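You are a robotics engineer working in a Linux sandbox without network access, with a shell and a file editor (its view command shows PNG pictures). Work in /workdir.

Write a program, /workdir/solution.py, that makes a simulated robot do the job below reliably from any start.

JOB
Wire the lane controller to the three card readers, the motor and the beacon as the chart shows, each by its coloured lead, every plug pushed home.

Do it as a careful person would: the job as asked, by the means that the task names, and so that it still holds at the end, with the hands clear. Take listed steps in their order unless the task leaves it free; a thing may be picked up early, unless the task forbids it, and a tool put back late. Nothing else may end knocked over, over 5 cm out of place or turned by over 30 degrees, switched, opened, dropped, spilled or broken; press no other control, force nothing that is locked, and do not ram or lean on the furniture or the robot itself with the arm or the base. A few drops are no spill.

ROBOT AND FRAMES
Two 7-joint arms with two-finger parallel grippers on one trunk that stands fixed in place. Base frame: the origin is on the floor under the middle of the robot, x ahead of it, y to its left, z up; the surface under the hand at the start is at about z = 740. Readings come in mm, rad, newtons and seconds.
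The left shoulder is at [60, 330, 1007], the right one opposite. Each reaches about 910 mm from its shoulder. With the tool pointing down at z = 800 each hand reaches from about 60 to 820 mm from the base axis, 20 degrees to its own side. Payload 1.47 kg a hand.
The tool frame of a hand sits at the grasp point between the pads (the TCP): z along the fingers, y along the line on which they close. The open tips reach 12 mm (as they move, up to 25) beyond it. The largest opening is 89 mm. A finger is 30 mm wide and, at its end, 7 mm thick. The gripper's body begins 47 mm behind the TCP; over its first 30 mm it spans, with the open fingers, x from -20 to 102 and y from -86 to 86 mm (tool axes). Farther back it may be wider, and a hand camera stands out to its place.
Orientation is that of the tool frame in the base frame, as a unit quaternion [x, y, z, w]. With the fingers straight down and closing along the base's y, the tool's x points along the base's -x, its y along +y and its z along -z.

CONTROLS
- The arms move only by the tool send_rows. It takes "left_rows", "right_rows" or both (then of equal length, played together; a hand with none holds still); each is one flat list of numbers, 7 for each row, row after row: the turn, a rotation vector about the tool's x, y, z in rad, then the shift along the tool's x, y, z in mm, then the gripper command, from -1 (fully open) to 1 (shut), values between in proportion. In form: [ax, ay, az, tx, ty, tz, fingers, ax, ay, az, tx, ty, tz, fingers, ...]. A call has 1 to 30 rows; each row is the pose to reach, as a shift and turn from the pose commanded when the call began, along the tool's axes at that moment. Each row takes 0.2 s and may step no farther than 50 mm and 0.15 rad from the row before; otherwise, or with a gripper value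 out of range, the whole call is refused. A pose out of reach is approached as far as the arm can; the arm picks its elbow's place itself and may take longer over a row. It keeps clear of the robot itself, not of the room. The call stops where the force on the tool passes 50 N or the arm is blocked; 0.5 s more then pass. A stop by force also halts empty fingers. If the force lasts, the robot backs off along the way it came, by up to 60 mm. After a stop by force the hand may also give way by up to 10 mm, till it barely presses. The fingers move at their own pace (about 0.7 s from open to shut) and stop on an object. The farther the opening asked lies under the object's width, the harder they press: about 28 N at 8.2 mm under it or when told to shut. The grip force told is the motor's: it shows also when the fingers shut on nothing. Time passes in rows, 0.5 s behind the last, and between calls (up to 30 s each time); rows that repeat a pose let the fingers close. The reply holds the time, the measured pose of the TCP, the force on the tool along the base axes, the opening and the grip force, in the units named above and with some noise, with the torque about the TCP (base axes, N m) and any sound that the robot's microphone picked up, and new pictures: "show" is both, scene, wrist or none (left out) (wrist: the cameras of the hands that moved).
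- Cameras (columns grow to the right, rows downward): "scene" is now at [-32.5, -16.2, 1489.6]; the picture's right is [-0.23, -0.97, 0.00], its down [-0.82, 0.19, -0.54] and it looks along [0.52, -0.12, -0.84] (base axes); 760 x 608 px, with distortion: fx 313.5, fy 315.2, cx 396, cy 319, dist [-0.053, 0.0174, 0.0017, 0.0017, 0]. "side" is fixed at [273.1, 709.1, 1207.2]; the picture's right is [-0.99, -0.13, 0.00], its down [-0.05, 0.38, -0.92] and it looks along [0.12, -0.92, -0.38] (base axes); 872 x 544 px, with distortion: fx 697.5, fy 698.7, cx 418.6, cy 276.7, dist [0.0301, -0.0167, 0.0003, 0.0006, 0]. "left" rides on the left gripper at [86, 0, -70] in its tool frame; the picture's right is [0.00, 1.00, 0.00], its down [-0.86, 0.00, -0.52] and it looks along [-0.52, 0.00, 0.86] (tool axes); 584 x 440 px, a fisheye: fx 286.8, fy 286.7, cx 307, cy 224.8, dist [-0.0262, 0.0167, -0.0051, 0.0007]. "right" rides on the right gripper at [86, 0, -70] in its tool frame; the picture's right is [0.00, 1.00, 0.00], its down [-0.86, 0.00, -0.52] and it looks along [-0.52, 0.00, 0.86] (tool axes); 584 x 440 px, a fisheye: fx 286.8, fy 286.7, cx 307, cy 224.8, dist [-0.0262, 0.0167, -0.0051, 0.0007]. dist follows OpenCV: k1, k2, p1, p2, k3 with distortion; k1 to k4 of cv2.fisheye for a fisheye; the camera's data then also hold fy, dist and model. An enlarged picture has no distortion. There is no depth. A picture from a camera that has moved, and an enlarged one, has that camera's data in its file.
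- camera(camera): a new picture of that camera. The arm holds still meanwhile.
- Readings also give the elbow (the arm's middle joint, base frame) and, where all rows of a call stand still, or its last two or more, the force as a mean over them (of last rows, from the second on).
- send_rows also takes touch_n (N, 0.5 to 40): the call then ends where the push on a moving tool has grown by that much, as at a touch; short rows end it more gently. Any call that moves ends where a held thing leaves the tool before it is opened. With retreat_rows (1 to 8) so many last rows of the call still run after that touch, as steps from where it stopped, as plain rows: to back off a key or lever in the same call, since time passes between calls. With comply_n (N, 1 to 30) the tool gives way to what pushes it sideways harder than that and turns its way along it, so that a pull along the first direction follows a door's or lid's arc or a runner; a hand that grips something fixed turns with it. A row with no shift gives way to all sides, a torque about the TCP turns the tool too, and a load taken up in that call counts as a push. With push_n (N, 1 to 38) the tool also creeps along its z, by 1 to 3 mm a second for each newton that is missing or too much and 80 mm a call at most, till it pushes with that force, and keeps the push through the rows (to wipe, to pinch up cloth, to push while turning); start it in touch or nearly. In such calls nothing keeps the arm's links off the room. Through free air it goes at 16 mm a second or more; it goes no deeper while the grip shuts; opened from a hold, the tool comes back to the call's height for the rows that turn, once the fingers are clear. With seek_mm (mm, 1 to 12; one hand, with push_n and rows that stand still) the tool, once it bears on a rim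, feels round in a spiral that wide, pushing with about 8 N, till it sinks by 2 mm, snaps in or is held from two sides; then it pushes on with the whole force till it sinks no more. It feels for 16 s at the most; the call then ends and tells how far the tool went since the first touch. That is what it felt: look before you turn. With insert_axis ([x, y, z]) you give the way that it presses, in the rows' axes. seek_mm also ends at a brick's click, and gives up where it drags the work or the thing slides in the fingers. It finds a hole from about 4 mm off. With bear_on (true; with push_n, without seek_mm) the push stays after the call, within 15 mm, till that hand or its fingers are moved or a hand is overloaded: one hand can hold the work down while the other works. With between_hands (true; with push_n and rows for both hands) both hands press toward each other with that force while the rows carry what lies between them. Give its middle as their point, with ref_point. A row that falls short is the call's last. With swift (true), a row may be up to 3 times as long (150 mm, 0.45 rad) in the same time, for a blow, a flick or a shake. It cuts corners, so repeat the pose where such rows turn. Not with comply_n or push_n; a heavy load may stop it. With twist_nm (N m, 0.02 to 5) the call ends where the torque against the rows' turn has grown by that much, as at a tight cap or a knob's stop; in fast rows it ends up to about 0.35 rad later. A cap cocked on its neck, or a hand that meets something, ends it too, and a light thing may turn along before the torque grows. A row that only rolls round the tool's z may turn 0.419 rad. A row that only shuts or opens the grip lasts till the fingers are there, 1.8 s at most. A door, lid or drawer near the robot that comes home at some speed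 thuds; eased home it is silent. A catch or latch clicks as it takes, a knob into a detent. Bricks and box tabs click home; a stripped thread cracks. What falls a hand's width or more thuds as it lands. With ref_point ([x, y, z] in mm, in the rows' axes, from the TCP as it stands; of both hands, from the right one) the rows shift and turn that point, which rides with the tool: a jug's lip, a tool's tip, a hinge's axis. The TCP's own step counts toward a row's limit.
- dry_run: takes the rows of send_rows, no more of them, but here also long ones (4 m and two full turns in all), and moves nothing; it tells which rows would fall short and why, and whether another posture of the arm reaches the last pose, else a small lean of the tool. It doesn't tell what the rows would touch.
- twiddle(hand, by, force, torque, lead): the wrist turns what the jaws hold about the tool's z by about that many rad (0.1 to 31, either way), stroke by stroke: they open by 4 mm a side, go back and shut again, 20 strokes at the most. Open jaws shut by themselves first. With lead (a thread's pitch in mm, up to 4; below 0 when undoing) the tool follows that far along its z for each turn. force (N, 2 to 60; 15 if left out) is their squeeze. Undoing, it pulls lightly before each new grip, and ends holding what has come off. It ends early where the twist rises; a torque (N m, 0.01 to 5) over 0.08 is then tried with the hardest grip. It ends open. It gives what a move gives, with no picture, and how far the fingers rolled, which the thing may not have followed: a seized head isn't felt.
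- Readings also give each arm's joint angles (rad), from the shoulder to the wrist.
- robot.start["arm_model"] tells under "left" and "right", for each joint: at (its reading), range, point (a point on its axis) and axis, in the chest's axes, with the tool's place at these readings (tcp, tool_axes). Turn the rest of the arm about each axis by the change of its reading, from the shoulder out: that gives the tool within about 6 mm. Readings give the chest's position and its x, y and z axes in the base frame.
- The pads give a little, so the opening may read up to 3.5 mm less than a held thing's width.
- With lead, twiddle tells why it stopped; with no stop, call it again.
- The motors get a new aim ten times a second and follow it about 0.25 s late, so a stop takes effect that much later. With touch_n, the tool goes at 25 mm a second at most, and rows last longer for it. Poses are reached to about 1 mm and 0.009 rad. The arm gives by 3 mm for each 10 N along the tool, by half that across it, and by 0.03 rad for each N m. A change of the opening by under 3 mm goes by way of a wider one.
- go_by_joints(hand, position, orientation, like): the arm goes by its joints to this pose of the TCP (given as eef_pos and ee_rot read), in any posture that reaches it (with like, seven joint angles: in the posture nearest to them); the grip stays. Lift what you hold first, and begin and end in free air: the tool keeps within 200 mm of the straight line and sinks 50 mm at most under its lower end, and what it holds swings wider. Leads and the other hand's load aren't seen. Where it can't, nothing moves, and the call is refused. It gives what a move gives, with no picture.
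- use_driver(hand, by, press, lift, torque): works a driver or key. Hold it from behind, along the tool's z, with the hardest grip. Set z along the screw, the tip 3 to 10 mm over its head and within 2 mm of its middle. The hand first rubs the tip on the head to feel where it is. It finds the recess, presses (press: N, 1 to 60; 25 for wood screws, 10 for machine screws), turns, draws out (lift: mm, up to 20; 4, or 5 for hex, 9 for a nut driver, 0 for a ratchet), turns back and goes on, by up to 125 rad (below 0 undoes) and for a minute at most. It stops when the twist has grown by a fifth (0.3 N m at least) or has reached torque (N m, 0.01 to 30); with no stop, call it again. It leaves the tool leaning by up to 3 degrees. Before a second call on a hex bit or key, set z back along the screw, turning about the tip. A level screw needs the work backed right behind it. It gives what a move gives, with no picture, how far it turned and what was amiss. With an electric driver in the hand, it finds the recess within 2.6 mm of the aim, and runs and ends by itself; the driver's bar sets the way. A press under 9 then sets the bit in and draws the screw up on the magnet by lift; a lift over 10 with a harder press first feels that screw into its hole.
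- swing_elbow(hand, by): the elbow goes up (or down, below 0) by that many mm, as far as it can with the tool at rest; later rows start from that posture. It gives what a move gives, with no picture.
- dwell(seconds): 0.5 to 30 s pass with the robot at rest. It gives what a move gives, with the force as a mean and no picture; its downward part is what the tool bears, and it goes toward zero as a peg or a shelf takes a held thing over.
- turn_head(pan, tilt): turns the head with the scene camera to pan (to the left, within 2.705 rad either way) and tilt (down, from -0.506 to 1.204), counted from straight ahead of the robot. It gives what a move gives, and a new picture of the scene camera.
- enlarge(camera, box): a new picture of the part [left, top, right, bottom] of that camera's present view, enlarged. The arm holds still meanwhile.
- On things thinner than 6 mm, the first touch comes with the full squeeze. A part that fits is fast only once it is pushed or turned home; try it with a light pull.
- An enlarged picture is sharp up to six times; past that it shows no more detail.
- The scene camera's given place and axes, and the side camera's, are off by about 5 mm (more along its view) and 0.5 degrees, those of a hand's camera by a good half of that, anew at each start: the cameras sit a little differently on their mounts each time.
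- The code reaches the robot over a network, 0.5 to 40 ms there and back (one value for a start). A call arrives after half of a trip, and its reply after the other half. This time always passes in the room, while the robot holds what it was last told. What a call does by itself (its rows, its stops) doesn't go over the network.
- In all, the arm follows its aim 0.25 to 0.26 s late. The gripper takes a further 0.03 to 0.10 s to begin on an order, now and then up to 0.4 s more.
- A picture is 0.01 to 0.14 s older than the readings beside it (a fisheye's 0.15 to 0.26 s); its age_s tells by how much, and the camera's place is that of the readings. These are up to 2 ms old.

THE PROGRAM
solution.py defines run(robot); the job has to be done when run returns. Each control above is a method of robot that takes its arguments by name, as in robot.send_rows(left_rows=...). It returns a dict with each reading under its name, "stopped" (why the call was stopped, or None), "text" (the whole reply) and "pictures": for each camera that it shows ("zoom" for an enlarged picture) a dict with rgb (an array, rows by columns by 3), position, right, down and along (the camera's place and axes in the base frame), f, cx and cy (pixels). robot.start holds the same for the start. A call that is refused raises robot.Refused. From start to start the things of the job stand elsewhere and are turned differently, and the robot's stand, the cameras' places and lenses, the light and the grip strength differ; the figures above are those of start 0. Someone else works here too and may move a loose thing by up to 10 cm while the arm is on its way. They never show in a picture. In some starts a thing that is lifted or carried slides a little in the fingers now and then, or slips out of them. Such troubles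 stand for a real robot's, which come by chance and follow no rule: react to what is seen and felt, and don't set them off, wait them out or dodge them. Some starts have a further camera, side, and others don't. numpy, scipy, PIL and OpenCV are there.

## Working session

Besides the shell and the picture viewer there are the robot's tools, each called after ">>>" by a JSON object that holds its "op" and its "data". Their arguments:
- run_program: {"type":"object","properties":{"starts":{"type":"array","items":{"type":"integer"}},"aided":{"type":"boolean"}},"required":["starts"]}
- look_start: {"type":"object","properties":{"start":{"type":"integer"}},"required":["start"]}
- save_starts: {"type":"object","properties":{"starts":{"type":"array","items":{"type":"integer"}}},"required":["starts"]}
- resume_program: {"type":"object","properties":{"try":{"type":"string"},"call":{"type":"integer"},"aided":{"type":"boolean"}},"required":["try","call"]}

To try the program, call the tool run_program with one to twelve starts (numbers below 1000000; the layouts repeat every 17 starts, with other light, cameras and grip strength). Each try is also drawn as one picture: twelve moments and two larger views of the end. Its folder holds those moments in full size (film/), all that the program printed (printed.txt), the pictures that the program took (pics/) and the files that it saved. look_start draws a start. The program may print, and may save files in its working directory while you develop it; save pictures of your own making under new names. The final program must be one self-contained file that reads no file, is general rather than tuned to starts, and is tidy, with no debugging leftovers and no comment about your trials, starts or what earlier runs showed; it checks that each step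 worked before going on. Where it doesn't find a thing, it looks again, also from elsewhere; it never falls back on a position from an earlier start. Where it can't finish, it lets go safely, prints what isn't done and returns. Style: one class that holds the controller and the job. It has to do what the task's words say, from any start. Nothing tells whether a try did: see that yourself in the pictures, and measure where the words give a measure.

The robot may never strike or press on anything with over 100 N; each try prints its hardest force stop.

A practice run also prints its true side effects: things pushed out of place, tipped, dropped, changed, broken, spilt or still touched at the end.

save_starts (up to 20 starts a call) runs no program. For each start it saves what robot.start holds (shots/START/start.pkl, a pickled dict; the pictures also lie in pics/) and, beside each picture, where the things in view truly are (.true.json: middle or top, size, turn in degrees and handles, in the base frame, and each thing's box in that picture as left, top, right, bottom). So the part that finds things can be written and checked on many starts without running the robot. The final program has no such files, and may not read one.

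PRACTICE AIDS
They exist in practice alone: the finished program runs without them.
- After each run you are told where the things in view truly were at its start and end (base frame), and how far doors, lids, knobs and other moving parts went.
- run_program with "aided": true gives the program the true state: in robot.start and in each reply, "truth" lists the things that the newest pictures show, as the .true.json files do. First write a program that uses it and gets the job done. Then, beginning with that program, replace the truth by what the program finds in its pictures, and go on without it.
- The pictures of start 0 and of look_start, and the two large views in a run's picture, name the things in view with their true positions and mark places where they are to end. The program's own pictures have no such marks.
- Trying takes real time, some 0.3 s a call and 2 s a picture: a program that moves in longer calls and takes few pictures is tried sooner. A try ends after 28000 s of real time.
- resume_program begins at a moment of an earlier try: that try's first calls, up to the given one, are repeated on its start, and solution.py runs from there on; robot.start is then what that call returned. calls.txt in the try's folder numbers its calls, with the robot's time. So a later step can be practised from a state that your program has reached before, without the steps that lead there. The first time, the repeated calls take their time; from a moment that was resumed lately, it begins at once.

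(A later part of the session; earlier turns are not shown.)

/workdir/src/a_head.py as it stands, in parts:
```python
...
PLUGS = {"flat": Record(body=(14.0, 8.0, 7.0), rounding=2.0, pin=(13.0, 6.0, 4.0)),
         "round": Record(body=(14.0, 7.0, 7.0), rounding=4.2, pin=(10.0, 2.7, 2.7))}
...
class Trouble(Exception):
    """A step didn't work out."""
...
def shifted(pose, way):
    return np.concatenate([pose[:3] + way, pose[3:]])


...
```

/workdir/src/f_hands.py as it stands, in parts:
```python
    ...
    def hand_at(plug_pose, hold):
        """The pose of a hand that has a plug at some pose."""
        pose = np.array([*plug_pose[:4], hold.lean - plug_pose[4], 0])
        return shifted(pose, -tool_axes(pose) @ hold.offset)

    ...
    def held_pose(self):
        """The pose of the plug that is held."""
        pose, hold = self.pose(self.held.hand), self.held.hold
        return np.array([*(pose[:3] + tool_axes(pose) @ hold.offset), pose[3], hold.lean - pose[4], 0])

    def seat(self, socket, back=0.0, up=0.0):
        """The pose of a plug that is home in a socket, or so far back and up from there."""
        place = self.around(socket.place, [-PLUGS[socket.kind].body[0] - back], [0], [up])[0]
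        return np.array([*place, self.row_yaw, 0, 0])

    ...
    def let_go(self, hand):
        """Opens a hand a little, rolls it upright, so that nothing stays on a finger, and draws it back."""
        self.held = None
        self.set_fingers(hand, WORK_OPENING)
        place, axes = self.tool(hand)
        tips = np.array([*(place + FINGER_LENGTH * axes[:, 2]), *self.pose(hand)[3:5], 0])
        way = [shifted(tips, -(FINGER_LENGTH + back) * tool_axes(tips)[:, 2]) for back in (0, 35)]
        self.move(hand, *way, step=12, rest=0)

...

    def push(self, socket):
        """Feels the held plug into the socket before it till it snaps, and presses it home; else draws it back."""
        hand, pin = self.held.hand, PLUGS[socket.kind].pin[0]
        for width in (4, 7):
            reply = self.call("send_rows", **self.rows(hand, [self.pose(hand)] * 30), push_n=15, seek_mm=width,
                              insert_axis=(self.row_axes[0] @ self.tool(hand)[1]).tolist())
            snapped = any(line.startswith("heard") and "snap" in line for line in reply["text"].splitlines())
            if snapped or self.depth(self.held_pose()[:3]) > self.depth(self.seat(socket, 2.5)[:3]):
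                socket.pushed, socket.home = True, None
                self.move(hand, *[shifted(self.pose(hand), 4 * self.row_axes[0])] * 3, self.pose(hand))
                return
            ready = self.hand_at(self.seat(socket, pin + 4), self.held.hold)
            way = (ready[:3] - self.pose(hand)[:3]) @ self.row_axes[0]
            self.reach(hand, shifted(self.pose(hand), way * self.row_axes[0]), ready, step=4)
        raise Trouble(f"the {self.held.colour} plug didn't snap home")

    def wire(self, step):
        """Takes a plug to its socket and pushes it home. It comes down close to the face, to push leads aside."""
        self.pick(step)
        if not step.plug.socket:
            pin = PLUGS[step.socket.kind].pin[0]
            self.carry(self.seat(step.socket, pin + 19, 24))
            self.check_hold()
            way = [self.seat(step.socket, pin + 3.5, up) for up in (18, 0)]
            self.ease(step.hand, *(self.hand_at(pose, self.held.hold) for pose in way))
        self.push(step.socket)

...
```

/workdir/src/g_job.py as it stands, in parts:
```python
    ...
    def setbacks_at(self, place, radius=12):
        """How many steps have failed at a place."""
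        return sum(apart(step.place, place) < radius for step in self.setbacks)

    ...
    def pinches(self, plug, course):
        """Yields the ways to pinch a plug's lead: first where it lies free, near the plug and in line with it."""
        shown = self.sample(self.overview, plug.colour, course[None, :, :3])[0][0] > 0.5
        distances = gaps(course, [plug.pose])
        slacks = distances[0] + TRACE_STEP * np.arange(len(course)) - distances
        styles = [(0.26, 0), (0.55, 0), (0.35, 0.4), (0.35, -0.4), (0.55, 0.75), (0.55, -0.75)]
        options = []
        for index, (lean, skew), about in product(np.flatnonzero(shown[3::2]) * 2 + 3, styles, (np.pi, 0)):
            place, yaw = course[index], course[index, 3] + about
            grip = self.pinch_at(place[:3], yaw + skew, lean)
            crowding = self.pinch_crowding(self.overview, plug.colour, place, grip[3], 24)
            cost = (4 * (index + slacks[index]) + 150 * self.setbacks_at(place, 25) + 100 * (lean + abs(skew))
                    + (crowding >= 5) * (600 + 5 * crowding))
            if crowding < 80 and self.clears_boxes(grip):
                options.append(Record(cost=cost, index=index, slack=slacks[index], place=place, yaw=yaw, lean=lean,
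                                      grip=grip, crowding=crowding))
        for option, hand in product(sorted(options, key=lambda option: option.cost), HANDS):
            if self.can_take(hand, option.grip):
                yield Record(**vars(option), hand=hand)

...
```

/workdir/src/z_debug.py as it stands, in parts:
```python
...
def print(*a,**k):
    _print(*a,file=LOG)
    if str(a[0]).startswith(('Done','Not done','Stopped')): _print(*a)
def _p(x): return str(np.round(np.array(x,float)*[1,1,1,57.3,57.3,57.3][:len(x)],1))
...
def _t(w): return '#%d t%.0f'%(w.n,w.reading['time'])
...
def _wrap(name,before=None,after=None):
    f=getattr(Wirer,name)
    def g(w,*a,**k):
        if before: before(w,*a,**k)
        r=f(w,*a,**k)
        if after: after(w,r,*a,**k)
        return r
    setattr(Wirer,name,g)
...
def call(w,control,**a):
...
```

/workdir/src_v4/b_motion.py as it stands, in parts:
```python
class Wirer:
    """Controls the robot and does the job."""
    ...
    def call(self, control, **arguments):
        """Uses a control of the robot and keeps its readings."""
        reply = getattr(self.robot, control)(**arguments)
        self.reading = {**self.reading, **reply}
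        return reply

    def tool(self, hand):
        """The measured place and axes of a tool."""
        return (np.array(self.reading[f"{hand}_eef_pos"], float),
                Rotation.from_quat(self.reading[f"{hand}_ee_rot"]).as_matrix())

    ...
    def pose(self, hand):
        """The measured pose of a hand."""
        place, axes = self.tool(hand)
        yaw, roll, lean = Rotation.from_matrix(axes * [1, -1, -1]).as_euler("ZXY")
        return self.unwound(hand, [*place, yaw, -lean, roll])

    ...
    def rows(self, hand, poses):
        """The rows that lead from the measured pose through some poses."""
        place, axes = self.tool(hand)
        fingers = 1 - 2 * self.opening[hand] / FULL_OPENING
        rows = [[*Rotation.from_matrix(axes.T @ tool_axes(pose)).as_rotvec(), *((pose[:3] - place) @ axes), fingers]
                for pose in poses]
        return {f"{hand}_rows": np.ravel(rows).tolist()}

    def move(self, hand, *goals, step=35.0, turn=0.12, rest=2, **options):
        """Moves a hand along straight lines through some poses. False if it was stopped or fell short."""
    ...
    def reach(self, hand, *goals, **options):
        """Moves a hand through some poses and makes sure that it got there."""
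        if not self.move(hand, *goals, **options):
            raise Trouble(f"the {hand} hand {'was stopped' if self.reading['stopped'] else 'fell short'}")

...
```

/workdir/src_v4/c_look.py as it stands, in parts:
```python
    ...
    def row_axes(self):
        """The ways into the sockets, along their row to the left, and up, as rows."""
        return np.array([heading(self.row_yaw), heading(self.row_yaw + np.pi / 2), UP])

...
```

```bash
cd /workdir && cat src/c_look.py src/d_chart.py src/e_plugs.py
```

```text
    # ---- Looking

    @staticmethod
    def axes_of(picture):
        """A camera's axes, as columns: right, down and along its view."""
        return Rotation.from_matrix(np.transpose([picture[name] for name in ("right", "down", "along")])).as_matrix()

    def view_of(self, camera, picture, mount=None):
        """An enlarged picture with its camera's data, corrected for the way that camera is mounted."""
        mount = self.mounts[camera] if mount is None else mount
        axes = self.axes_of(picture)
        return Record(camera=camera, picture=picture, rgb=picture["rgb"], shares={}, f=picture["f"],
                      centre=np.array([picture["cx"], picture["cy"]]) - 0.5,
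                      place=picture["position"] + axes @ mount[:3],
                      axes=axes @ Rotation.from_rotvec(mount[3:]).as_matrix())

    def look(self, camera, points):
        """Takes an enlarged picture that just holds some points."""
        lens = self.lenses[camera]
        if camera in HANDS:
            place, axes = self.tool(camera)
            place, axes = place + axes @ self.eyes[camera][0], axes @ self.eyes[camera][1]
        else:
            place, axes = lens["position"], self.axes_of(lens)
        local = (np.reshape(points, (-1, 3)) - place) @ axes
        off_axis = np.arccos(unit(local)[:, 2:])
        radius = off_axis if lens.get("model") == "fisheye" else np.tan(off_axis)
        radius = radius * (1 + lens.get("dist", [0])[0] * radius ** 2)
        pixels = [lens["cx"], lens["cy"]] + lens["f"] * radius * unit(local[:, :2] + 1e-9)
        size = np.array(lens["rgb"].shape[1::-1])
        low = np.clip(pixels.min(axis=0), 0, size - 40)
        high = np.clip(pixels.max(axis=0), low + 40, size)
        reply = self.call("enlarge", camera=camera, box=[int(edge) for edge in (*low, *high)])
        return self.view_of(camera, reply["pictures"]["zoom"])

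    def turn_head(self, target):
        """Turns the scene camera toward a point."""
        way = target - self.lenses["scene"]["position"]
        reply = self.call("turn_head", pan=float(np.arctan2(way[1], way[0])),
                          tilt=float(np.arctan2(-way[2], np.hypot(way[0], way[1]))))
        self.lenses["scene"] = reply["pictures"]["scene"]

    @property
    def row_axes(self):
        """The ways into the sockets, along their row to the left, and up, as rows."""
        return np.array([heading(self.row_yaw), heading(self.row_yaw + np.pi / 2), UP])

    def around(self, point, depths, sides, heights):
        """The corners of a block, given in the axes of the socket row from a point."""
        return point + np.array(list(product(depths, sides, heights))) @ self.row_axes

    def depth(self, points):
        """How far points lie beyond the sockets' faces; below zero in front of them."""
        return (points - self.row_middle) @ self.row_axes[0]

    def side(self, points):
        """How far points lie to the left of the middle of the socket row."""
        return (points - self.row_middle) @ self.row_axes[1]

    # ---- Sockets

    def front(self, view, middle, width, height, grain):
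        """The upright plane through a point as seen from the front: its grid and its grey values."""
        grid = sheet(middle, -self.row_axes[1], -UP, width, height, grain)
        return grid, flatten(view, view.rgb.mean(axis=2, dtype=np.float32), grid)

    def find_holes(self, view, middle, width, height):
        """The solid dark spots of a socket's size on an even, light ground near an upright plane."""
        grid, grey = self.front(view, middle, width, height, 0.4)
        grey = cv2.GaussianBlur(grey, (0, 0), 1.0)
        ground = cv2.morphologyEx(grey.astype(np.uint8), cv2.MORPH_CLOSE, np.ones((45, 45), np.uint8))
        spots = []
        for share in (0.7, 0.62, 0.54, 0.46, 0.38):
            for blob in blobs(grey < share * ground, 70, 1700):
                extent = (np.ptp(blob, axis=0) + 1) * grid.grain
                misfit, kind = min((np.abs(np.log(extent / size)).max(), kind) for kind, size in HOLES.items())
                low, high = np.maximum(blob.min(axis=0) - 9, 0), blob.max(axis=0) + 10
                patch = grey[low[1]:high[1], low[0]:high[0]]
                rim = np.concatenate([patch[0], patch[-1], patch[:, 0], patch[:, -1]])
                dark = np.percentile(grey[blob[:, 1], blob[:, 0]], 30)
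                if (misfit < 0.35 and dark < min(0.65 * np.median(rim), 0.8 * np.percentile(rim, 10))
                        and len(blob) > 0.95 * cv2.contourArea(cv2.convexHull(blob))):
                    spots.append((misfit, kind, on_sheet(grid, blob.mean(axis=0))))
        holes = []
        for _, kind, place in sorted(spots, key=lambda spot: spot[0]):
            if all(np.linalg.norm(place - hole.place) > 6 for hole in holes):
                holes.append(Record(kind=kind, place=place, view=view, pixel=project(view, place)))
        return holes

    def line_up(self, holes):
        """Groups the holes that stand in one line into sockets, from left to right."""
        places = np.array([drop(hole.view, hole.place, TABLE + SOCKET_HEIGHT) for hole in holes])
        best = []
        for one, other in combinations(places, 2):
            if abs(one[1] - other[1]) < 100 + abs(one[0] - other[0]):
                continue
            members = np.flatnonzero(np.abs((places - one) @ np.cross(unit(other - one), UP)) < 5)
            sockets = []
            for index in sorted(members, key=lambda member: -places[member, 1]):
                if not sockets or np.linalg.norm(sockets[-1].place - places[index]) > 30:
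                    sockets.append(Record(kind=holes[index].kind, place=places[index], sightings=[],
                                          pushed=False, wired=False, home=None))
                sockets[-1].sightings.append(holes[index])
            best = max(best, sockets, key=len)
        return best

    def find_sockets(self):
        """Finds the row of sockets with the scene camera; looks closer and wider if some are missing."""
        holes = []
        for depths, sides, span in (([650], [350, -70, -490], 250),
                                    ([550, 750], [560, 280, 0, -280, -560], 170),
                                    ([400, 620, 840], [700, 420, 140, -140, -420, -700], 170)):
            for depth, side in product(depths, sides):
                middle = np.array([depth, side, TABLE + SOCKET_HEIGHT])
                if len(depths) > 1:
                    self.turn_head(middle)
                view = self.look("scene", self.around(middle, [-140, 140], [-span, span], [0]))
                holes += self.find_holes(view, middle, 2.6 * span, 440)
            self.sockets = self.line_up(holes)
            if len(self.sockets) == SOCKET_COUNT:
                self.fit_row()
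                return
        raise Trouble(f"{len(self.sockets)} sockets were found instead of {SOCKET_COUNT}")

    def fit_row(self):
        """Notes the middle of the socket row and the way that it faces."""
        places = np.array([socket.place for socket in self.sockets])
        self.row_yaw = -np.arctan(np.polyfit(places[:, 1], places[:, 0], 1)[0])
        self.row_middle = places.mean(axis=0)

    def sight_holes(self, hand, aim, yaw, lean, slope, distance):
        """The holes that a hand's camera sees round a point, from a given direction or one near it that is in reach."""
        for share, turn in product((1, 0.8, 0.65), SIDE[hand] * np.array([0, 0.35, -0.35])):
            pose = np.array([0, 0, 0, self.row_yaw + yaw + turn, share * lean, 0])
            sight = heading(pose[3]) * np.sin(share * slope) - UP * np.cos(share * slope)
            pose[:3] = aim - distance * sight - tool_axes(pose) @ self.eyes[hand][0]
            if self.reaches(hand, pose):
                self.approach(hand, pose)
                return self.find_holes(self.look(hand, self.around(aim, [0], [-125, 125], [-30, 35])), aim, 360, 130)
        return []

    def note_holes(self, holes):
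        """Adds holes to the sightings of the sockets that they match, if the whole row is shifted to suit most."""
        pairs = [(hole, socket, way) for hole, socket in product(holes, self.sockets) if hole.kind == socket.kind
                 and np.linalg.norm(way := drop(hole.view, hole.place, socket.place[2]) - socket.place) < 70]
        agreeing = ([pair for pair in pairs if apart(pair[2], shift) < 14] for _, _, shift in pairs)
        for hole, socket, _ in max(agreeing, key=len, default=[]):
            socket.sightings.append(hole)

    def adjust(self):
        """Fits the cameras' mounts and the sockets, in a nearly straight row, to all sightings together."""
        cameras = list(self.mounts)
        doubt = np.ravel([[5, 5, 8, 0.009, 0.009, 0.009]] + [[2.5, 2.5, 4, 0.005, 0.005, 0.005]] * 2)
        sightings = [(index, hole) for index, socket in enumerate(self.sockets) for hole in socket.sightings]
        views = {id(hole.view): hole.view for _, hole in sightings}
        rough = np.ravel([socket.place for socket in self.sockets])

        def misses(values):
            mounts, places = dict(zip(cameras, values[:18].reshape(3, 6))), values[18:].reshape(-1, 3)
            moved = {key: self.view_of(view.camera, view.picture, mounts[view.camera]) for key, view in views.items()}
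            pixels = [project(moved[id(hole.view)], places[index]) - hole.pixel for index, hole in sightings]
            kinks = np.diff(np.diff(places[:, ::2], axis=0) / np.diff(places[:, 1:2], axis=0), axis=0)
            return np.concatenate([np.ravel(pixels) / 0.4, values[:18] / doubt, np.ravel(kinks) / 0.01,
                                   places[:, 2] - TABLE - SOCKET_HEIGHT])

        fit = least_squares(misses, np.concatenate([np.zeros(18), rough]), loss="soft_l1", f_scale=2.0, x_scale="jac")
        self.mounts = dict(zip(cameras, fit.x[:18].reshape(3, 6)))
        for socket, place in zip(self.sockets, fit.x[18:].reshape(-1, 3)):
            socket.place = place
        self.fit_row()

    def measure_sockets(self):
        """Measures the sockets with both hands' cameras, which calibrates all three cameras as well."""
        for farther in (1, 1.2, 1.4):
            holes = []
            for hand in HANDS:
                row = [socket.place for socket in self.sockets[::SIDE[hand]]]
                outer, inner = (row[0] + row[2]) / 2, row[4]
                for aim, yaw, lean, slope, distance in (
                        (outer, 0.3, 0.55, 0.62, 230), (outer, -0.45, 0.85, 0.85, 235), (inner, -0.75, 0.5, 0.58, 200),
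                        (inner, -0.1, 0.85, 0.8, 230), (inner, 0.35, 0.5, 0.55, 190)):
                    with suppress(Trouble):
                        holes += self.sight_holes(hand, aim, SIDE[hand] * yaw, lean, slope, distance * farther)
            self.note_holes(holes)
            self.adjust()
            seen = sum(any(hole.view.camera in HANDS for hole in socket.sightings) for socket in self.sockets)
            if seen == SOCKET_COUNT:
                break
        if seen < SOCKET_COUNT / 2:
            raise Trouble("the hands' cameras saw too few of the sockets")
    # ---- The chart

    def labels_of(self, socket):
        """The lettering on the plate above a socket, from each picture that shows the socket."""
        views = [self.view_of(hole.view.camera, hole.view.picture) for hole in socket.sightings]
        return [lettering(-self.front(view, socket.place + 19 * UP, 54, 17, 0.25)[1]) for view in views]

    def chart_ends(self, view):
        """For each colour, the lettering at the two ends of its line on the chart."""
        lines = {}
        for colour, share in colours(view.rgb).items():
            line = max(blobs(share > 0.5), key=lambda blob: np.ptp(blob[:, 0]), default=None)
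            if line is None or np.ptp(line[:, 0]) < 80:
                return {}
            across = line[:, 0]
            lines[colour] = [line[across < across.min() + 5].mean(axis=0), line[across > across.max() - 5].mean(axis=0)]
        order = sorted(lines, key=lambda colour: lines[colour][0][1])
        warp, _ = cv2.findHomography(np.reshape([lines[colour] for colour in order], (-1, 2)),
                                     np.array([[x, 30.0 + 60 * row] for row in range(len(order)) for x in (110, 350)]))
        chart = cv2.warpPerspective(view.rgb.min(axis=2), warp, (510, 60 * len(order)))
        return {colour: [lettering(row[:, :104]), lettering(row[:, 356:])]
                for colour, row in zip(order, np.split(chart, len(order)))}

    def match_chart(self, view):
        """The two sockets of each lead, by the likeness of the chart's lettering to that on their plates."""
        ends = self.chart_ends(view)
        if not ends:
            return None
        labels = [self.labels_of(socket) for socket in self.sockets]
        likeness = np.array([[max(alike(word, label) for label in seen) for seen in labels]
                             for pair in ends.values() for word in pair])
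        rows, chosen = linear_sum_assignment(-likeness)
        pairs = {colour: [self.sockets[index] for index in pair] for colour, pair in zip(ends, chosen.reshape(-1, 2))}
        if likeness[rows, chosen].mean() > 0.55 and all(one.kind == other.kind for one, other in pairs.values()):
            return pairs
        return None

    def read_chart(self):
        """Reads the chart behind the sockets; looks wider, and with the head turned to it, if that fails."""
        for shift, span in ((0, 280), (0, 380), (180, 330), (-180, 330)):
            middle = self.around(self.row_middle, [190], [shift], [170])[0]
            if span > 300:
                self.turn_head(middle)
            pairs = self.match_chart(self.look("scene", self.around(middle, [-60, 60], [-span, span], [-140, 140])))
            if pairs:
                return pairs
        raise Trouble("the chart couldn't be read")

    # ---- Plugs

    @staticmethod
    def outline(view, kind, pose, pixels, blur):
        """How much of the coloured part of a plug at a pose each of some pixels shows."""
        axes = plug_axes(pose)
        body, relief, pin = (inside(project(view, pose[:3] + part @ axes.T), pixels, blur) for part in plug_parts(kind))
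        pin_in_front = (view.place - pose[:3]) @ axes[:, 0] > PLUGS[kind].body[0]
        return np.maximum(body, relief) * (1 - pin * pin_in_front)

    @staticmethod
    def shares(view, colour):
        """How much each pixel of a view shows a lead's colour, another lead's, and anything at all."""
        if not view.shares:
            each = colours(view.rgb)
            leads = sum(each.values())
            view.shares = {name: cv2.merge([own, leads - own, np.ones_like(own)]) for name, own in each.items()}
        return view.shares[colour]

    def sample(self, views, colour, points):
        """How much any of some views shows a lead's colour, and that of other leads, at a table of points."""
        seen = np.max([cv2.remap(self.shares(view, colour), project(view, points).astype(np.float32), None,
                                 cv2.INTER_LINEAR) for view in views], axis=0)
        return seen[..., 0], seen[..., 1]

    def patch(self, view, colour, place, grain):
        """The pixels round a place, how much they show a lead's colour, and which no other lead hides."""
        sight = unit(place - view.place)
        across = unit(np.cross(sight, view.axes[:, 1]))
        fine = sheet(place, across, np.cross(sight, across), 60, 60, grain / 3)
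        shares = cv2.blur(flatten(view, self.shares(view, colour), fine), (3, 3))[1::3, 1::3].reshape(-1, 3)
        points = on_sheet(fine, np.indices(fine.size).T[1::3, 1::3].reshape(-1, 2))
        own, other, seen = shares.T
        return Record(view=view, pixels=project(view, points), own=own, known=(seen > 0.99) & (other < 0.15),
                      scale=view.f / ((place - view.place) @ view.axes[:, 2]))

    def fit_plug(self, views, colour, guess, doubt, grains):
        """Fits a plug's outline to pictures, from a guess with a doubt for each of its six values."""
        kind, pose, free = self.wiring[colour][0].kind, np.array(guess, float), np.flatnonzero(doubt)

        def drawn(patch, blur, part=slice(None)):
            return self.outline(patch.view, kind, pose, patch.pixels[part], blur * patch.scale)

        def misses(changes, patches, grain):
            pose[free] = guess[free] + changes * doubt[free]
            return np.concatenate([changes * 0.5] + [drawn(patch, 0.8 * grain, patch.near) - patch.own[patch.near]
                                                     for patch in patches])

        changes = np.zeros(len(free))
        for grain in grains:
            patches = [self.patch(view, colour, pose[:3], grain) for view in views]
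            for patch in patches:
                patch.near = patch.known & (drawn(patch, 3 * grain) > 0.05)
            changes = least_squares(misses, changes, args=(patches, grain), ftol=1e-3, max_nfev=15).x
            pose[free] = guess[free] + changes * doubt[free]
        fits = []
        for patch in patches:
            model, near = drawn(patch, 0.8 * grain), patch.known & (drawn(patch, 3) > 0.1)
            fits.append(np.minimum(model, patch.own)[near].sum() / (np.maximum(model, patch.own)[near].sum() + 1e-6))
        return Record(colour=colour, kind=kind, pose=pose, fit=min(fits), socket=None, covered=False, flanked=False)

    def fit_either_way(self, views, colour, guess, doubt, grains):
        """Fits a plug as it was guessed and turned about, and gives the better fit."""
        fits = (self.fit_plug(views, colour, guess + [0, 0, 0, turn, 0, 0], doubt, grains) for turn in (0, np.pi))
        return max(fits, key=lambda plug: plug.fit)

    def find_plugs(self, view, colour, grid):
        """The plugs of a colour that lie on a level grid in front of the sockets, the clearest first."""
        own, other, _ = cv2.split((flatten(view, self.shares(view, colour), grid) > 0.4).astype(np.uint8))
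        disc = cv2.getStructuringElement(cv2.MORPH_ELLIPSE, (int(9 / grid.grain) | 1,) * 2)
        thickness = cv2.distanceTransform(own | cv2.morphologyEx(own, cv2.MORPH_CLOSE, disc) & other, cv2.DIST_L2, 5)
        kind, plugs = self.wiring[colour][0].kind, []
        for _ in range(8):
            _, most, _, peak = cv2.minMaxLoc(thickness)
            if most * grid.grain < 5:
                break
            core = np.argwhere(thickness > most - 1.5 / grid.grain)[:, ::-1]
            cell = core[np.linalg.norm(core - peak, axis=1) * grid.grain < 16].mean(axis=0)
            cv2.circle(thickness, np.round(cell).astype(int), int(13 / grid.grain), 0, -1)
            place = on_sheet(grid, cell)
            if self.depth(place) > 0:
                continue
            patch = self.patch(view, colour, place, 1.5)
            worth = (patch.own - 0.5) * patch.known
            guesses = [np.array([*place, yaw, 0, 0]) for yaw in np.arange(16) * np.pi / 8]
            best = max(guesses, key=lambda pose: self.outline(view, kind, pose, patch.pixels, patch.scale) @ worth)
            rough = self.fit_either_way([view], colour, best, LYING, (1.5,))
            plug = self.fit_plug([view], colour, rough.pose, LYING, (0.9,))
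            new = all(apart(plug.pose, known.pose) > 11 for known in plugs)
            if new and plug.fit > 0.6 and self.depth(plug.pose[:3]) < -6:
                plugs.append(plug)
        return sorted(plugs, key=lambda plug: -plug.fit)

    def trace(self, plug, length):
        """Follows a lead from the tail of a plug, also under other leads; gives rows of x, y, z and heading."""
        tail = plug.pose[:3] - heading(plug.pose[3]) * (PLUGS[plug.kind].body[0] + RELIEF_LENGTH)
        kinks, turns = np.linspace(-2.4, 2.4, 7), np.linspace(-0.48, 0.48, 13)
        courses = np.array([[[*tail[:2], TABLE + 3, plug.pose[3] + np.pi + kink]] for kink in kinks])
        scores = -2 * np.abs(kinks)
        for _ in range(length // TRACE_STEP):
            yaws = courses[:, -1, 3:] + turns
            places = courses[:, -1:, :3] + TRACE_STEP * heading(yaws)
            own, other = np.mean([self.sample(self.overview, plug.colour, places + shift * heading(yaws + np.pi / 2))
                                  for shift in (-1.5, 0, 1.5)], axis=0)
            gains = np.ravel(scores[:, None] + own + 0.6 * other - 2 * turns ** 2)
            ends, order = np.dstack([places, yaws]).reshape(-1, 4), np.argsort(-gains)
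            _, distinct = np.unique(np.round(ends[order] / [2, 2, 1, 0.2]), axis=0, return_index=True)
            kept = order[np.sort(distinct)[:300]]
            courses, scores = np.hstack([courses[kept // len(turns)], ends[kept, None]]), gains[kept]
        return courses[0, 1:]

    def far_end(self, plug):
        """A stand-in for the unseen plug at the other end of a lead, where that lead is last seen."""
        course = self.trace(plug, LEAD_REACH)
        own, _ = self.sample(self.overview, plug.colour, course[None, :, :3])
        x, y, _, yaw = course[np.flatnonzero(own > 0.5).max(initial=0)]
        return Record(colour=plug.colour, kind=plug.kind, pose=np.array([x, y, TABLE + 7, yaw, 0, 0]),
                      fit=0, socket=None, covered=True, flanked=True)

    def note_leads(self, view, plug):
        """Notes whether a lead covers a plug, and how much flanks it, left and right, where the fingers come down."""
        points, along, across = footprint(plug.pose[:3], plug.pose[3], np.arange(-21, 23), np.arange(-27, 28))
        own, other = self.sample([view], plug.colour, points)
        own = own * (self.outline(view, plug.kind, plug.pose, project(view, points).reshape(-1, 2),
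                                  view.f / apart(view.place, plug.pose)).reshape(own.shape) < 0.02)
        on_top = np.abs(across) <= np.where(np.abs(along) < 14, 6, 2)
        flanks = [(side * across > 6) & (along < 12) for side in (1, -1)]
        plug.covered = ((other[on_top] > 0.5).sum() > 10
                        or min((own[flank & (np.abs(across) < 21)] > 0.5).sum() for flank in flanks) > 12)
        plug.flanks = np.array([((own + other)[flank] > 0.5).sum() for flank in flanks])
        plug.flanked = plug.flanks.max() > 6

    def find_lead(self, view, colour, spot):
        """The place and heading of a lead, a little to either side of a spot where it was seen."""
        finds = []
        for aside, turn in product(np.arange(-24, 24.1, 0.5), np.linspace(-0.45, 0.45, 7)):
            place = spot[:3] + aside * heading(spot[3] + np.pi / 2)
            points, _, _ = footprint(place, spot[3] + turn, np.arange(-10, 11), np.linspace(-2, 2, 9))
            cover = self.sample([view], colour, points)[0].mean()
            finds.append(Record(cost=0.015 * abs(aside) + 0.2 * abs(turn) - cover, spot=[*place, spot[3] + turn]))
        if cheapest(finds).cost > -0.35:
            raise Trouble(f"the {colour} lead isn't where it was seen")
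        return np.array(cheapest(finds).spot)

    def pinch_crowding(self, views, colour, spot, yaw, span):
        """The area of leads where fingers would come down at a spot of a lead, other than that stretch of it."""
        points, _, _ = footprint(spot[:3], yaw, np.arange(14 - span, span + 4), np.arange(-span, span + 1))
        own, other = self.sample(views, colour, points)
        along, across = ((points - spot[:3]) @ heading(spot[3] + turn) for turn in (0, np.pi / 2))
        return int((own * (np.abs(across) > 5 + along ** 2 / 35) + other > 0.5).sum())
```

```bash
cd /workdir && cat src/z_debug.py build.sh dev/resume.sh; tail -30 runs/033_start1081/log.txt | cut -c1-220; ls runs/033_start1081 | head -50
```

```text
import pickle, time
np.set_printoptions(precision=1,suppress=True,linewidth=220)
LOG=open('log.txt','w',buffering=1)
_print=print
def print(*a,**k):
    _print(*a,file=LOG)
    if str(a[0]).startswith(('Done','Not done','Stopped')): _print(*a)
def _p(x): return str(np.round(np.array(x,float)*[1,1,1,57.3,57.3,57.3][:len(x)],1))
def _pl(x): return '%s %s fit %.2f%s%s%s'%(x.colour,_p(x.pose),getattr(x,'fit',0),' COV'*int(x.covered),' fl'*int(x.flanked),' IN' if x.socket else '')
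def _t(w): return '#%d t%.0f'%(w.n,w.reading['time'])
def _true(w,tag):
    r=w.reading
    if w.held and 'truth' in r:
        g=w.held_pose(); T=[t for t in r['truth'] if t['name']==w.held.colour+' plug']
        if T:
            t=min(T,key=lambda t:np.linalg.norm(t['centre']-g[:3])); print('      TRUE',tag,(t['centre']-g[:3])@plug_axes(g)-[1.5*(w.held.colour not in('red','orange')),0,0],t.get('tilt'))
def _wrap(name,before=None,after=None):
    f=getattr(Wirer,name)
    def g(w,*a,**k):
        if before: before(w,*a,**k)
        r=f(w,*a,**k)
        if after: after(w,r,*a,**k)
        return r
    setattr(Wirer,name,g)
def _survey(w,plugs):
    print(_t(w),'survey wired',''.join(str(int(s.wired)) for s in w.sockets))
    for p in plugs:
        if not(p.socket and p.socket.wired): print('      .',_pl(p))
    d=dict(w.__dict__); d['robot']=None; d.pop('prepare',0); d['overview']=[]; d['setbacks']=[Record(**{**vars(s),'action':None}) for s in w.setbacks]
    keep=[s.sightings for s in w.sockets]
    for s in w.sockets: s.sightings=[]
    d['reading']={k:v for k,v in w.reading.items() if k!='pictures'}
    d['lenses']={k:{**v,'rgb':v['rgb'][...,:0]} for k,v in w.lenses.items()}
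    d['plugs']=plugs; d['zooms']=w.zoom_ids
    pickle.dump(d,open('state_%03d.pkl'%w.n,'wb'))
    w.clock=time.process_time()
def _step(w,s,plugs):
    if s is None: return
    if s.socket: print(_t(w),'WIRE',_pl(s.plug),'->',[id(x) for x in w.sockets].index(id(s.socket)),s.hand,s.lean)
    else: print(_t(w),'TOW',_pl(s.plug),s.hand,'at',_p(s.place),'grip',_p(s.pinch.grip),'to',_p(s.landing),'crowd',s.pinch.crowding,'cost %.0f'%s.cost,'cpu %.1f'%(time.process_time()-w.clock))
def _fit(w,r,views,colour,guess,doubt,*a):
    if doubt is HELD: print('   held',_p([*((r.pose[:3]-guess[:3])@plug_axes(guess)),*(r.pose[3:]-guess[3:])]),'fit %.2f'%r.fit); _true(w,'carried')
    if doubt is PROPPED: print('   propped fit',_pl(r))
_wrap('survey',after=_survey); _wrap('next_step',after=_step); _wrap('fit_plug',after=_fit)
_wrap('inspect',after=lambda w,r,*a:print('  ',_t(w),'inspected',_pl(r)))
_wrap('lower',after=lambda w,r,h,g:print('  ',_t(w),'lowered miss',_p(w.pose(h)-w.unwound(h,g)),w.reading[h+'_force']))
_wrap('set_fingers',after=lambda w,r,h,o:o<20 and print('  ',_t(w),'took',r,'asked',o,w.reading[h+'_finger_force']))
_wrap('push',after=lambda w,r,s:print('  ',_t(w),'pushed',_p(w.held_pose()-w.seat(s))))
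_wrap('look',after=lambda w,r,c,p:setattr(w,'zoom_ids',getattr(w,'zoom_ids',[])+[(w.n,c)]))
_call=Wirer.call
def call(w,control,**a):
    w.n+=1
    try: r=_call(w,control,**a)
    except Exception as e:
        print('   #%d'%w.n,control,'REFUSED',e); raise
    extra=[l for l in r['text'].split('\n') if l and not l.startswith(('left_','right_','chest','head','time'))]
    with open('moves.txt','a') as f:
        for h in HANDS:
            if h+'_rows' in a or a.get('hand')==h:
                _print('#%d t%.1f'%(w.n,r['time']),control,h,len(a.get(h+'_rows',[]))//7,_p(w.pose(h)),r[h+'_joint angles'],'w',r[h+'_width'],r[h+'_finger_force'],'F',r[h+'_force'],extra,file=f)
    heard=[l for l in extra if l.startswith('heard') or 'out of reach' in l or 'leant' in l]
    if (r['stopped'] or heard) and not (heard==['heard: snap'] and 'seek_mm' in a): print('   !#%d'%w.n,control,(r['stopped'] or '')[:150],heard,[(r[h+'_force'],r[h+'_width']) for h in HANDS if h+'_rows' in a],[l for l in extra if 'first touch' in l])
    elif 'seek_mm' in a: print('   snap',str(r['stopped'])[:18],[l[-18:] for l in extra if 'first touch' in l])
    return r
def _goal(w,hand,*goals,**a):
    with open('moves.txt','a') as f: _print('   goal',*(_p(g) for g in goals),file=f)
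_wrap('move',before=_goal)
Wirer.call=call; Wirer.n=0; Wirer.clock=0
def run(robot):
    w=Wirer(robot)
    w.work()
    L=open('log.txt').read()
    _print('steps',L.count(' WIRE ')+L.count(' TOW '),'tows',L.count(' TOW '),'setbacks',L.count('Setback'),'leant',L.count('leant'),'refused',L.count('REFUSED'))
#!/bin/bash
cd /workdir; cat src/[a-g]_*.py src/${1:-z_debug}.py > solution.py; python3 -c "import solution"
#!/bin/bash
# dev/resume.sh RUN STATE : debug build that goes on from a saved state
cd /workdir; ./build.sh z_debug
python3 - "$1" "$2" <<'PY'
import sys,base64,zlib
b=base64.b64encode(zlib.compress(open('runs/%s/state_%03d.pkl'%(sys.argv[1],int(sys.argv[2])),'rb').read()))
open('solution.py','a').write('''
def run(robot):
    import base64,zlib
    w=Wirer.__new__(Wirer); w.__dict__=pickle.loads(zlib.decompress(base64.b64decode(%r)))
    w.robot=robot; w.reading={**w.reading,**robot.start}; w.prepare=lambda:None; w.n=0; w.zoom_ids=[]; del w.zooms
    w.work()
    L=open('log.txt').read()
    _print('steps',L.count(' WIRE ')+L.count(' TOW '),'tows',L.count(' TOW '),'setbacks',L.count('Setback'))
'''%b)
PY
#432 t840 survey wired 1111011111
      . green [661.5 302.7 747.   22.8   0.    0. ] fit 0.90 fl
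#432 t840 TOW green [661.5 302.7 747.   22.8   0.    0. ] fit 0.90 fl left at [518.1 201.5 743.  184.5] grip [519.8 203.4 769.8 227.5  31.5   0. ] to [ 572.8   28.1  769.8 -132.9   31.5    0. ] crowd 0 cost 612 cpu 1.1
   #438 t851 lowered miss [-0.4  0.1 -0.1  0.  -0.  -0.2] [0.0, -0.2, 0.9]
   #439 t853 took 2.8 asked 0 27.5
#447 t871 survey wired 1111011111
      . green [592.4 224.8 747.  282.5   0.    0. ] fit 0.91 fl
#447 t871 WIRE green [592.4 224.8 747.  282.5   0.    0. ] fit 0.91 fl -> 4 left 0.1
   propped fit green [591.9 224.5 745.6 100.6   8.9   0. ] fit 0.90
   propped fit green [592.2 222.6 746.6 280.9  30.2   0. ] fit 0.82
   #454 t884 inspected green [591.9 224.5 747.  100.6   0.    0. ] fit 0.90 fl
   #457 t889 lowered miss [ 0.4 -0.3  0.6  0.1  0.1 -0.2] [0.3, 0.0, 0.5]
   #458 t891 took 17.3 asked 17.0 0.8
   #459 t892 took 15.8 asked 0 27.7
   held [ 9.4  0.3 -0.   1.  -2.4  0. ] fit 0.88
Setback: the green plug doesn't sit right in the fingers.
#470 t918 survey wired 1111011111
      . green [594.  246.9 747.   81.    0.    0. ] fit 0.91 fl
#470 t918 WIRE green [594.  246.9 747.   81.    0.    0. ] fit 0.91 fl -> 4 left 0.1
   propped fit green [593.1 246.7 748.5  77.9   6.7   0. ] fit 0.89
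   propped fit green [592.6 244.2 747.8 258.    2.5   0. ] fit 0.77
   #475 t926 inspected green [593.1 246.7 747.   77.9   0.    0. ] fit 0.89 fl
   #478 t932 lowered miss [ 0.8  1.1  0.3  0.3  0.1 -0.3] [-0.2, 0.2, 1.1]
   #479 t934 took 17.2 asked 17.0 0.2
   #480 t935 took 15.9 asked 0 27.8
   held [ 4.9 -0.1  0.   1.4  2.2  0. ] fit 0.86
   !#485 send_rows stopped in row 30 (left hand): it sank and bears again, or is held from two sides; the commanded pose is now the measured one [] [([-1.3, -1.4, 0.2], 15.9)] ['the left tool went since the first touch: 
   #486 t964 pushed [-1.6  0.2  2.  -0.1  3.9  0. ]
#492 t971 survey wired 1111111111
Done: every plug is home.
calls.txt
film
film.png
log.txt
moves.txt
pics
printed.txt
solution.py
state_052.pkl
state_074.pkl
state_096.pkl
state_118.pkl
state_133.pkl
state_154.pkl
state_169.pkl
state_191.pkl
state_213.pkl
state_228.pkl
state_243.pkl
state_265.pkl
state_280.pkl
state_302.pkl
state_317.pkl
state_330.pkl
state_343.pkl
state_358.pkl
state_381.pkl
state_405.pkl
state_414.pkl
state_423.pkl
state_432.pkl
state_447.pkl
state_470.pkl
state_492.pkl
```

```bash
cd /workdir && grep -A1 -E '^#(48[0-9]) ' runs/033_start1081/moves.txt | cut -c1-700; cat runs/033_start1081/log.txt | cut -c1-200 | sed -n '95,175p'
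```

```text
#480 t935.4 send_rows left 4 [590.1 240.9 770.5  78.2   5.9  -0.5] [0.236, 0.504, -0.042, 1.974, -0.136, 0.66, 1.672] w 15.9 27.8 F [0.9, 0.2, 2.7] ["left joints allow a turn about the tool's z of: [5.236, -2.094]"]
   goal [590.3 240.9 831.5  78.2   5.9   0. ] [590.3 240.9 831.5  78.2   5.9   0. ] [647.9 125.8 831.5   0.1   5.9   0. ] [661.7 125.8 831.5   0.1   5.9   0. ] [661.7 125.8 827.5   0.1   5.9   0. ]
#481 t944.9 send_rows left 26 [662.1 124.9 826.7  -0.1   5.6   0. ] [0.148, 0.658, 0.237, 1.571, -0.236, 0.846, 0.48] w 15.9 27.7 F [0.0, -0.1, -0.6] ["left joints allow a turn about the tool's z of: [3.84, -3.142]"]
   goal [672.3 125.8 821.5   0.1   5.9   0. ] [672.3 125.8 804.5   0.1   5.9   0. ]
#483 t947.6 send_rows left 10 [672.1 126.5 804.1  -0.1   6.   -0.3] [0.15, 0.717, 0.227, 1.543, -0.244, 0.806, 0.475] w 15.9 28.3 F [-0.7, 0.6, 0.5] ["left joints allow a turn about the tool's z of: [3.84, -3.142]"]
   goal [672.3 125.8 803.5   0.1   5.9   0. ]
#484 t948.7 send_rows left 3 [672.2 125.3 803.8   0.5   6.    0.2] [0.161, 0.721, 0.22, 1.534, -0.25, 0.815, 0.489] w 15.9 27.8 F [-1.0, 0.1, 0.2] ["left joints allow a turn about the tool's z of: [3.84, -3.142]"]
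#485 t962.8 send_rows left 30 [688.7 126.5 806.2  -0.    2.1  -0.9] [0.148, 0.813, 0.234, 1.353, -0.201, 0.958, 0.419] w 15.9 27.8 F [-1.3, -1.4, 0.2] ["left joints allow a turn about the tool's z of: [3.84, -2.967]", 'the left tool went since the first touch: [6.0, 1.3, 2.0]', 'stopped in row 30 (left hand): it sank and bears again, or is held from two sides; the commanded pose is now the measured one']
   goal [692.7 126.5 806.2  -0.    2.1  -0.9] [692.7 126.5 806.2  -0.    2.1  -0.9] [692.7 126.5 806.2  -0.    2.1  -0.9] [688.7 126.5 806.2  -0.    2.1  -0.9]
#486 t964.5 send_rows left 6 [688.8 126.4 806.2  -0.    2.1  -0.9] [0.148, 0.813, 0.232, 1.351, -0.201, 0.96, 0.419] w 15.9 28.6 F [-1.4, -0.1, 0.0] ["left joints allow a turn about the tool's z of: [3.84, -2.967]"]
   goal [688.8 126.4 806.2  -0.    2.1  -0.9]
#487 t966.0 send_rows left 4 [688.9 126.4 806.1  -0.    1.6  -1. ] [0.148, 0.82, 0.234, 1.337, -0.197, 0.974, 0.415] w 24.3 0.0 F [0.4, 0.4, -1.1] ["left joints allow a turn about the tool's z of: [3.84, -2.967]"]
   goal [688.9 126.  806.1  -0.    1.6   0. ] [687.9 126.  841.1  -0.    1.6   0. ]
#488 t967.3 send_rows left 4 [687.6 126.2 840.    0.    1.9   0.1] [0.161, 0.771, 0.23, 1.319, -0.199, 1.042, 0.422] w 24.3 0.0 F [0.4, -0.3, -0.2] ["left joints allow a turn about the tool's z of: [3.84, -2.967]"]
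   goal [687.6 126.2 870.    0.    1.9   0.1] [659.1 135.5 905.    0.    1.9   0.1]
#489 t968.6 send_rows left 3 [659.4 134.5 906.8   0.    1.9   0.1] [0.136, 0.586, 0.248, 1.429, -0.166, 1.114, 0.412] w 24.3 0.1 F [0.3, 0.3, 0.2] ["left joints allow a turn about the tool's z of: [3.84, -2.793]"]
#490 t970.9 go_by_joints left 0 [ 300.   459.9 1019.6    0.    -0.1   -0.2] [-0.478, -0.719, -0.016, 2.499, -0.007, 1.365, -0.489] w 24.3 0.1 F [0.1, 0.3, -0.3] []
   propped fit blue [552.6 204.  740.3 470.1  -7.8   0. ] fit 0.75
   #159 t312 inspected blue [553.9 200.2 747.  289.8   0.    0. ] fit 0.83
   #162 t318 lowered miss [ 0.3  0.3  0.1 -0.4  0.4 -0.1] [0.5, 0.3, -0.5]
   #163 t319 took 13.9 asked 0 28.1
Setback: the blue plug stands on its narrow side.
#169 t325 survey wired 0101000110
      . green [465.2 246.  747.  254.2   0.    0. ] fit 0.90
      . green [426.5 255.8 747.  261.6   0.    0. ] fit 0.87
      . blue [554.7 199.9 747.  290.2   0.    0. ] fit 0.91
      . blue [514.  186.7 747.  280.7   0.    0. ] fit 0.91
      . red [462.9  31.3 747.   55.2   0.    0. ] fit 0.96
      . red [429.4  53.1 747.   55.8   0.    0. ] fit 0.90
#169 t325 WIRE red [462.9  31.3 747.   55.2   0.    0. ] fit 0.96 -> 9 right 0.26
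   propped fit red [463.1  30.9 748.8  56.1   5.3   0. ] fit 0.92
   propped fit red [460.6  27.1 745.3 236.3  16.6   0. ] fit 0.76
   #174 t335 inspected red [463.1  30.9 747.   56.1   0.    0. ] fit 0.92
   #177 t341 lowered miss [ 0.1 -0.3  0.7  0.  -0.   0. ] [0.4, 0.0, -0.8]
   #178 t342 took 13.9 asked 0 27.7
   held [ 0.2  0.4 -0.  -0.1  2.4  0. ] fit 0.85
   snap stopped in row 16  [': [6.5, -0.2, 1.1]']
   #185 t370 pushed [-0.2  0.2  0.4  0.3  2.6  0. ]
#191 t376 survey wired 0101000111
      . green [465.1 246.1 747.  254.1   0.    0. ] fit 0.90
      . green [426.5 255.8 747.  261.7   0.    0. ] fit 0.87
      . blue [554.7 200.  747.  289.9   0.    0. ] fit 0.91
      . blue [514.  186.8 747.  280.7   0.    0. ] fit 0.91
      . red [432.4  49.6 747.   96.3   0.    0. ] fit 0.89
#191 t376 WIRE red [432.4  49.6 747.   96.3   0.    0. ] fit 0.89 -> 6 left 0.26
   propped fit red [432.4  50.7 748.3  98.    5.6   0. ] fit 0.91
   propped fit red [433.1  46.2 746.  278.3  22.7   0. ] fit 0.76
   #196 t387 inspected red [432.4  50.7 747.   98.    0.    0. ] fit 0.91
   #199 t392 lowered miss [ 0.9 -0.1  0.2 -0.1 -0.  -0.1] [-0.3, -0.2, 0.4]
   #200 t394 took 14.1 asked 0 27.3
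   held [-1.  -0.1  0.   0.3  3.2  0. ] fit 0.90
   snap stopped in row 15  [': [7.4, -0.5, 1.1]']
   #207 t417 pushed [1.1 0.  0.1 0.3 2.5 0. ]
#213 t423 survey wired 0101001111
      . green [465.2 246.  747.  254.2   0.    0. ] fit 0.90
      . green [426.6 255.8 747.  261.6   0.    0. ] fit 0.86
      . blue [554.7 199.9 747.  290.2   0.    0. ] fit 0.91
      . blue [514.  186.7 747.  280.9   0.    0. ] fit 0.91
#213 t423 WIRE blue [514.  186.7 747.  280.9   0.    0. ] fit 0.91 -> 0 left 0.26
   propped fit blue [513.  186.9 748.5 279.3   1.2   0. ] fit 0.83
   propped fit blue [512.4 190.8 740.4 459.8  -7.6   0. ] fit 0.75
   #218 t433 inspected blue [513.  186.9 747.  279.3   0.    0. ] fit 0.83
   #221 t439 lowered miss [ 0.5 -0.7  0.7 -0.3  0.3 -0.2] [0.1, 0.3, -0.5]
   #222 t440 took 14.0 asked 0 27.8
Setback: the blue plug stands on its narrow side.
#228 t446 survey wired 0101001111
      . green [465.2 245.9 747.  254.3   0.    0. ] fit 0.89
      . green [426.6 255.7 747.  261.6   0.    0. ] fit 0.87
      . blue [554.7 199.8 747.  290.    0.    0. ] fit 0.91
      . blue [513.7 186.5 747.  279.8   0.    0. ] fit 0.90
#228 t446 TOW blue [554.7 199.8 747.  290.    0.    0. ] fit 0.91 left at [543.  246.1 743.  465.4] grip [544.4 241.  768.6 645.4  14.9   0. ] to [532.3 285.2 772.9 -91.9  14.9  54.4] crowd 0 cost 66 
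   #234 t459 lowered miss [-0.9  0.1 -0.2  0.1 -0.1 -0. ] [0.3, 0.6, -0.9]
   #235 t461 took 3.1 asked 0 26.0
#243 t475 survey wired 0101001111
      . green [465.1 246.  747.  254.7   0.    0. ] fit 0.90
      . green [426.6 255.7 747.  261.6   0.    0. ] fit 0.87
      . blue [555.9 240.6 747.  262.1   0.    0. ] fit 0.93
      . blue [518.6 187.9 747.  279.1   0.    0. ] fit 0.92
#243 t475 WIRE blue [555.9 240.6 747.  262.1   0.    0. ] fit 0.93 -> 0 left 0.26
   propped fit blue [555.5 241.2 747.7 261.7   3.2   0. ] fit 0.93
   propped fit blue [555.8 243.6 746.6 442.    4.1   0. ] fit 0.80
   #248 t484 inspected blue [555.5 241.2 747.  261.7   0.    0. ] fit 0.93
   #251 t490 lowered miss [0.6 0.2 0.6 0.1 0.2 0.2] [-0.5, 0.1, -0.1]
   #252 t491 took 15.9 asked 0 27.8
   held [ 0.3 -0.2  0.  -0.1 -1.6  0. ] fit 0.84
   snap stopped in row 19  ['h: [6.6, 0.0, 1.1]']
   #259 t514 pushed [ 0.6 -0.1  1.1  0.3  1.8  0. ]
#265 t520 survey wired 1101001111
      . green [464.8 246.1 747.  255.5   0.    0. ] fit 0.89
      . green [426.5 255.8 747.  261.4   0.    0. ] fit 0.88
      . blue [518.6 190.3 747.  277.7   0.    0. ] fit 0.92
#265 t520 TOW blue [518.6 190.3 747.  277.7   0.    0. ] fit 0.92 left at [515.  237.8 743.  462.3] grip [516.1 232.6 768.6 642.3  14.9   0. ] to [491.5 272.9 772.9 -77.7  14.9  54.4] crowd 0 cost 61 
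   #271 t532 lowered miss [ 0.3  0.2  0.4 -0.2  0.1 -0.1] [0.0, -0.5, -0.4]
   #272 t534 took 3.3 asked 0 25.5
#280 t547 survey wired 1101001111
      . green [462.8 246.9 747.  263.5   0.    0. ] fit 0.90
      . green [425.1 256.  747.  262.8   0.    0. ] fit 0.87
      . blue [521.3 233.5 747.  281.2   0.    0. ] fit 0.92
```

```bash
cd /workdir && grep -h -B1 -A1 'send_rows stopped.*first touch' runs/0[2-3]*/log.txt | cut -c1-420 | head -80
```

```text
   held [ 4.  -0.7  0.  -0.1 -3.   0. ] fit 0.72
   !#113 send_rows stopped in row 16 (left hand): it sank and bears again, or is held from two sides; the commanded pose is now the measured one [] [([-3.4, 0.7, -0.7], 15.9)] ['the left tool went since the first touch: [6.1, 1.1, -0.9]']
   !#115 send_rows stopped in row 17 (left hand): it sank and bears again, or is held from two sides; the commanded pose is now the measured one [] [([-2.1, 0.8, -0.3], 15.9)] ['the left tool went since the first touch: [5.1, 2.2, 0.6]']
Setback: the blue plug didn't snap home.
--
   held [ 3.8 -0.3  0.  -0.2 -3.6  0. ] fit 0.76
   !#197 send_rows stopped in row 30 (left hand): it sank and bears again, or is held from two sides; the commanded pose is now the measured one [] [([-4.9, 0.9, 2.0], 15.9)] ['the left tool went since the first touch: [6.7, 0.4, 2.9]']
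   #198 t401 pushed [ 1.2 -0.3  0.7  1.4  3.9  0. ]
--
   held [ 4.9 -0.1  0.   1.4  2.2  0. ] fit 0.86
   !#485 send_rows stopped in row 30 (left hand): it sank and bears again, or is held from two sides; the commanded pose is now the measured one [] [([-1.3, -1.4, 0.2], 15.9)] ['the left tool went since the first touch: [6.0, 1.3, 2.0]']
   #486 t964 pushed [-1.6  0.2  2.  -0.1  3.9  0. ]
```

```bash
cd /workdir && cp -r src src_v5 && python3 - <<'PY'
import re
p='src/f_hands.py'; s=open(p).read()
old=s[s.index('    def push(self, socket):'):s.index('    def wire(self, step):')]
new='''    def push(self, socket):
        """Feels the held plug into the socket before it till it snaps, and presses it home.

        One that doesn't go in is drawn back. One that sticks short of home is left there, to be gripped anew.
        """
        hand, colour, snaps = self.held.hand, self.held.colour, self.snaps
        for width in (4, 7):
            self.call("send_rows", **self.rows(hand, [self.pose(hand)] * 30), push_n=15, seek_mm=width,
                      insert_axis=(self.row_axes[0] @ self.tool(hand)[1]).tolist())
            short = (self.seat(socket) - self.held_pose())[:3] @ self.row_axes[0]
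            if self.snaps > snaps or short < 4.5:
                self.move(hand, *[shifted(self.pose(hand), 4 * self.row_axes[0])] * 3, self.pose(hand))
                home = self.snaps > snaps or socket.pushed and short < 1.2
                socket.pushed, socket.home, self.held = True, None if home else -np.inf, None
                if home:
                    return
                break
            ready = self.hand_at(self.seat(socket, PLUGS[socket.kind].pin[0] + 4), self.held.hold)
            way = (ready[:3] - self.pose(hand)[:3]) @ self.row_axes[0]
            self.reach(hand, shifted(self.pose(hand), way * self.row_axes[0]), ready, step=4)
        raise Trouble(f"the {colour} plug didn't snap home")

'''
s=s.replace(old,new); open(p,'w').write(s)
p='src/b_motion.py'; s=open(p).read()
s=s.replace('''        self.held = None
        self.setbacks = []''','''        self.held = None
        self.snaps = 0
        self.setbacks = []''')
s=s.replace('''        """Uses a control of the robot and keeps its readings."""
        reply = getattr(self.robot, control)(**arguments)
        self.reading = {**self.reading, **reply}
''','''        """Uses a control of the robot, keeps its readings and counts the snaps that it hears."""
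        reply = getattr(self.robot, control)(**arguments)
        self.reading = {**self.reading, **reply}
        self.snaps += any(line.startswith("heard") and "snap" in line for line in reply["text"].splitlines())
''')
open(p,'w').write(s)
p='src/g_job.py'; s=open(p).read()
s=s.replace('150 * self.setbacks_at(place, 25)','300 * self.setbacks_at(place, 25)')
open(p,'w').write(s)
p='src/z_debug.py'; s=open(p).read()
s=s.replace("_wrap('push',after=lambda w,r,s:print('  ',_t(w),'pushed',_p(w.held_pose()-w.seat(s))))",
"""_push=Wirer.push
def push(w,s):
    held=w.held
    try: _push(w,s)
    finally:
        keep,w.held=w.held,held
        print('  ',_t(w),'pushed',_p(w.held_pose()-w.seat(s)),s.pushed,s.home); w.held=keep
Wirer.push=push; Wirer.snaps=0""")
open(p,'w').write(s)
PY
awk 'length>120' src/[a-g]*.py; dev/resume.sh 033_start1081 470 && echo ok
```

```text
ok
```

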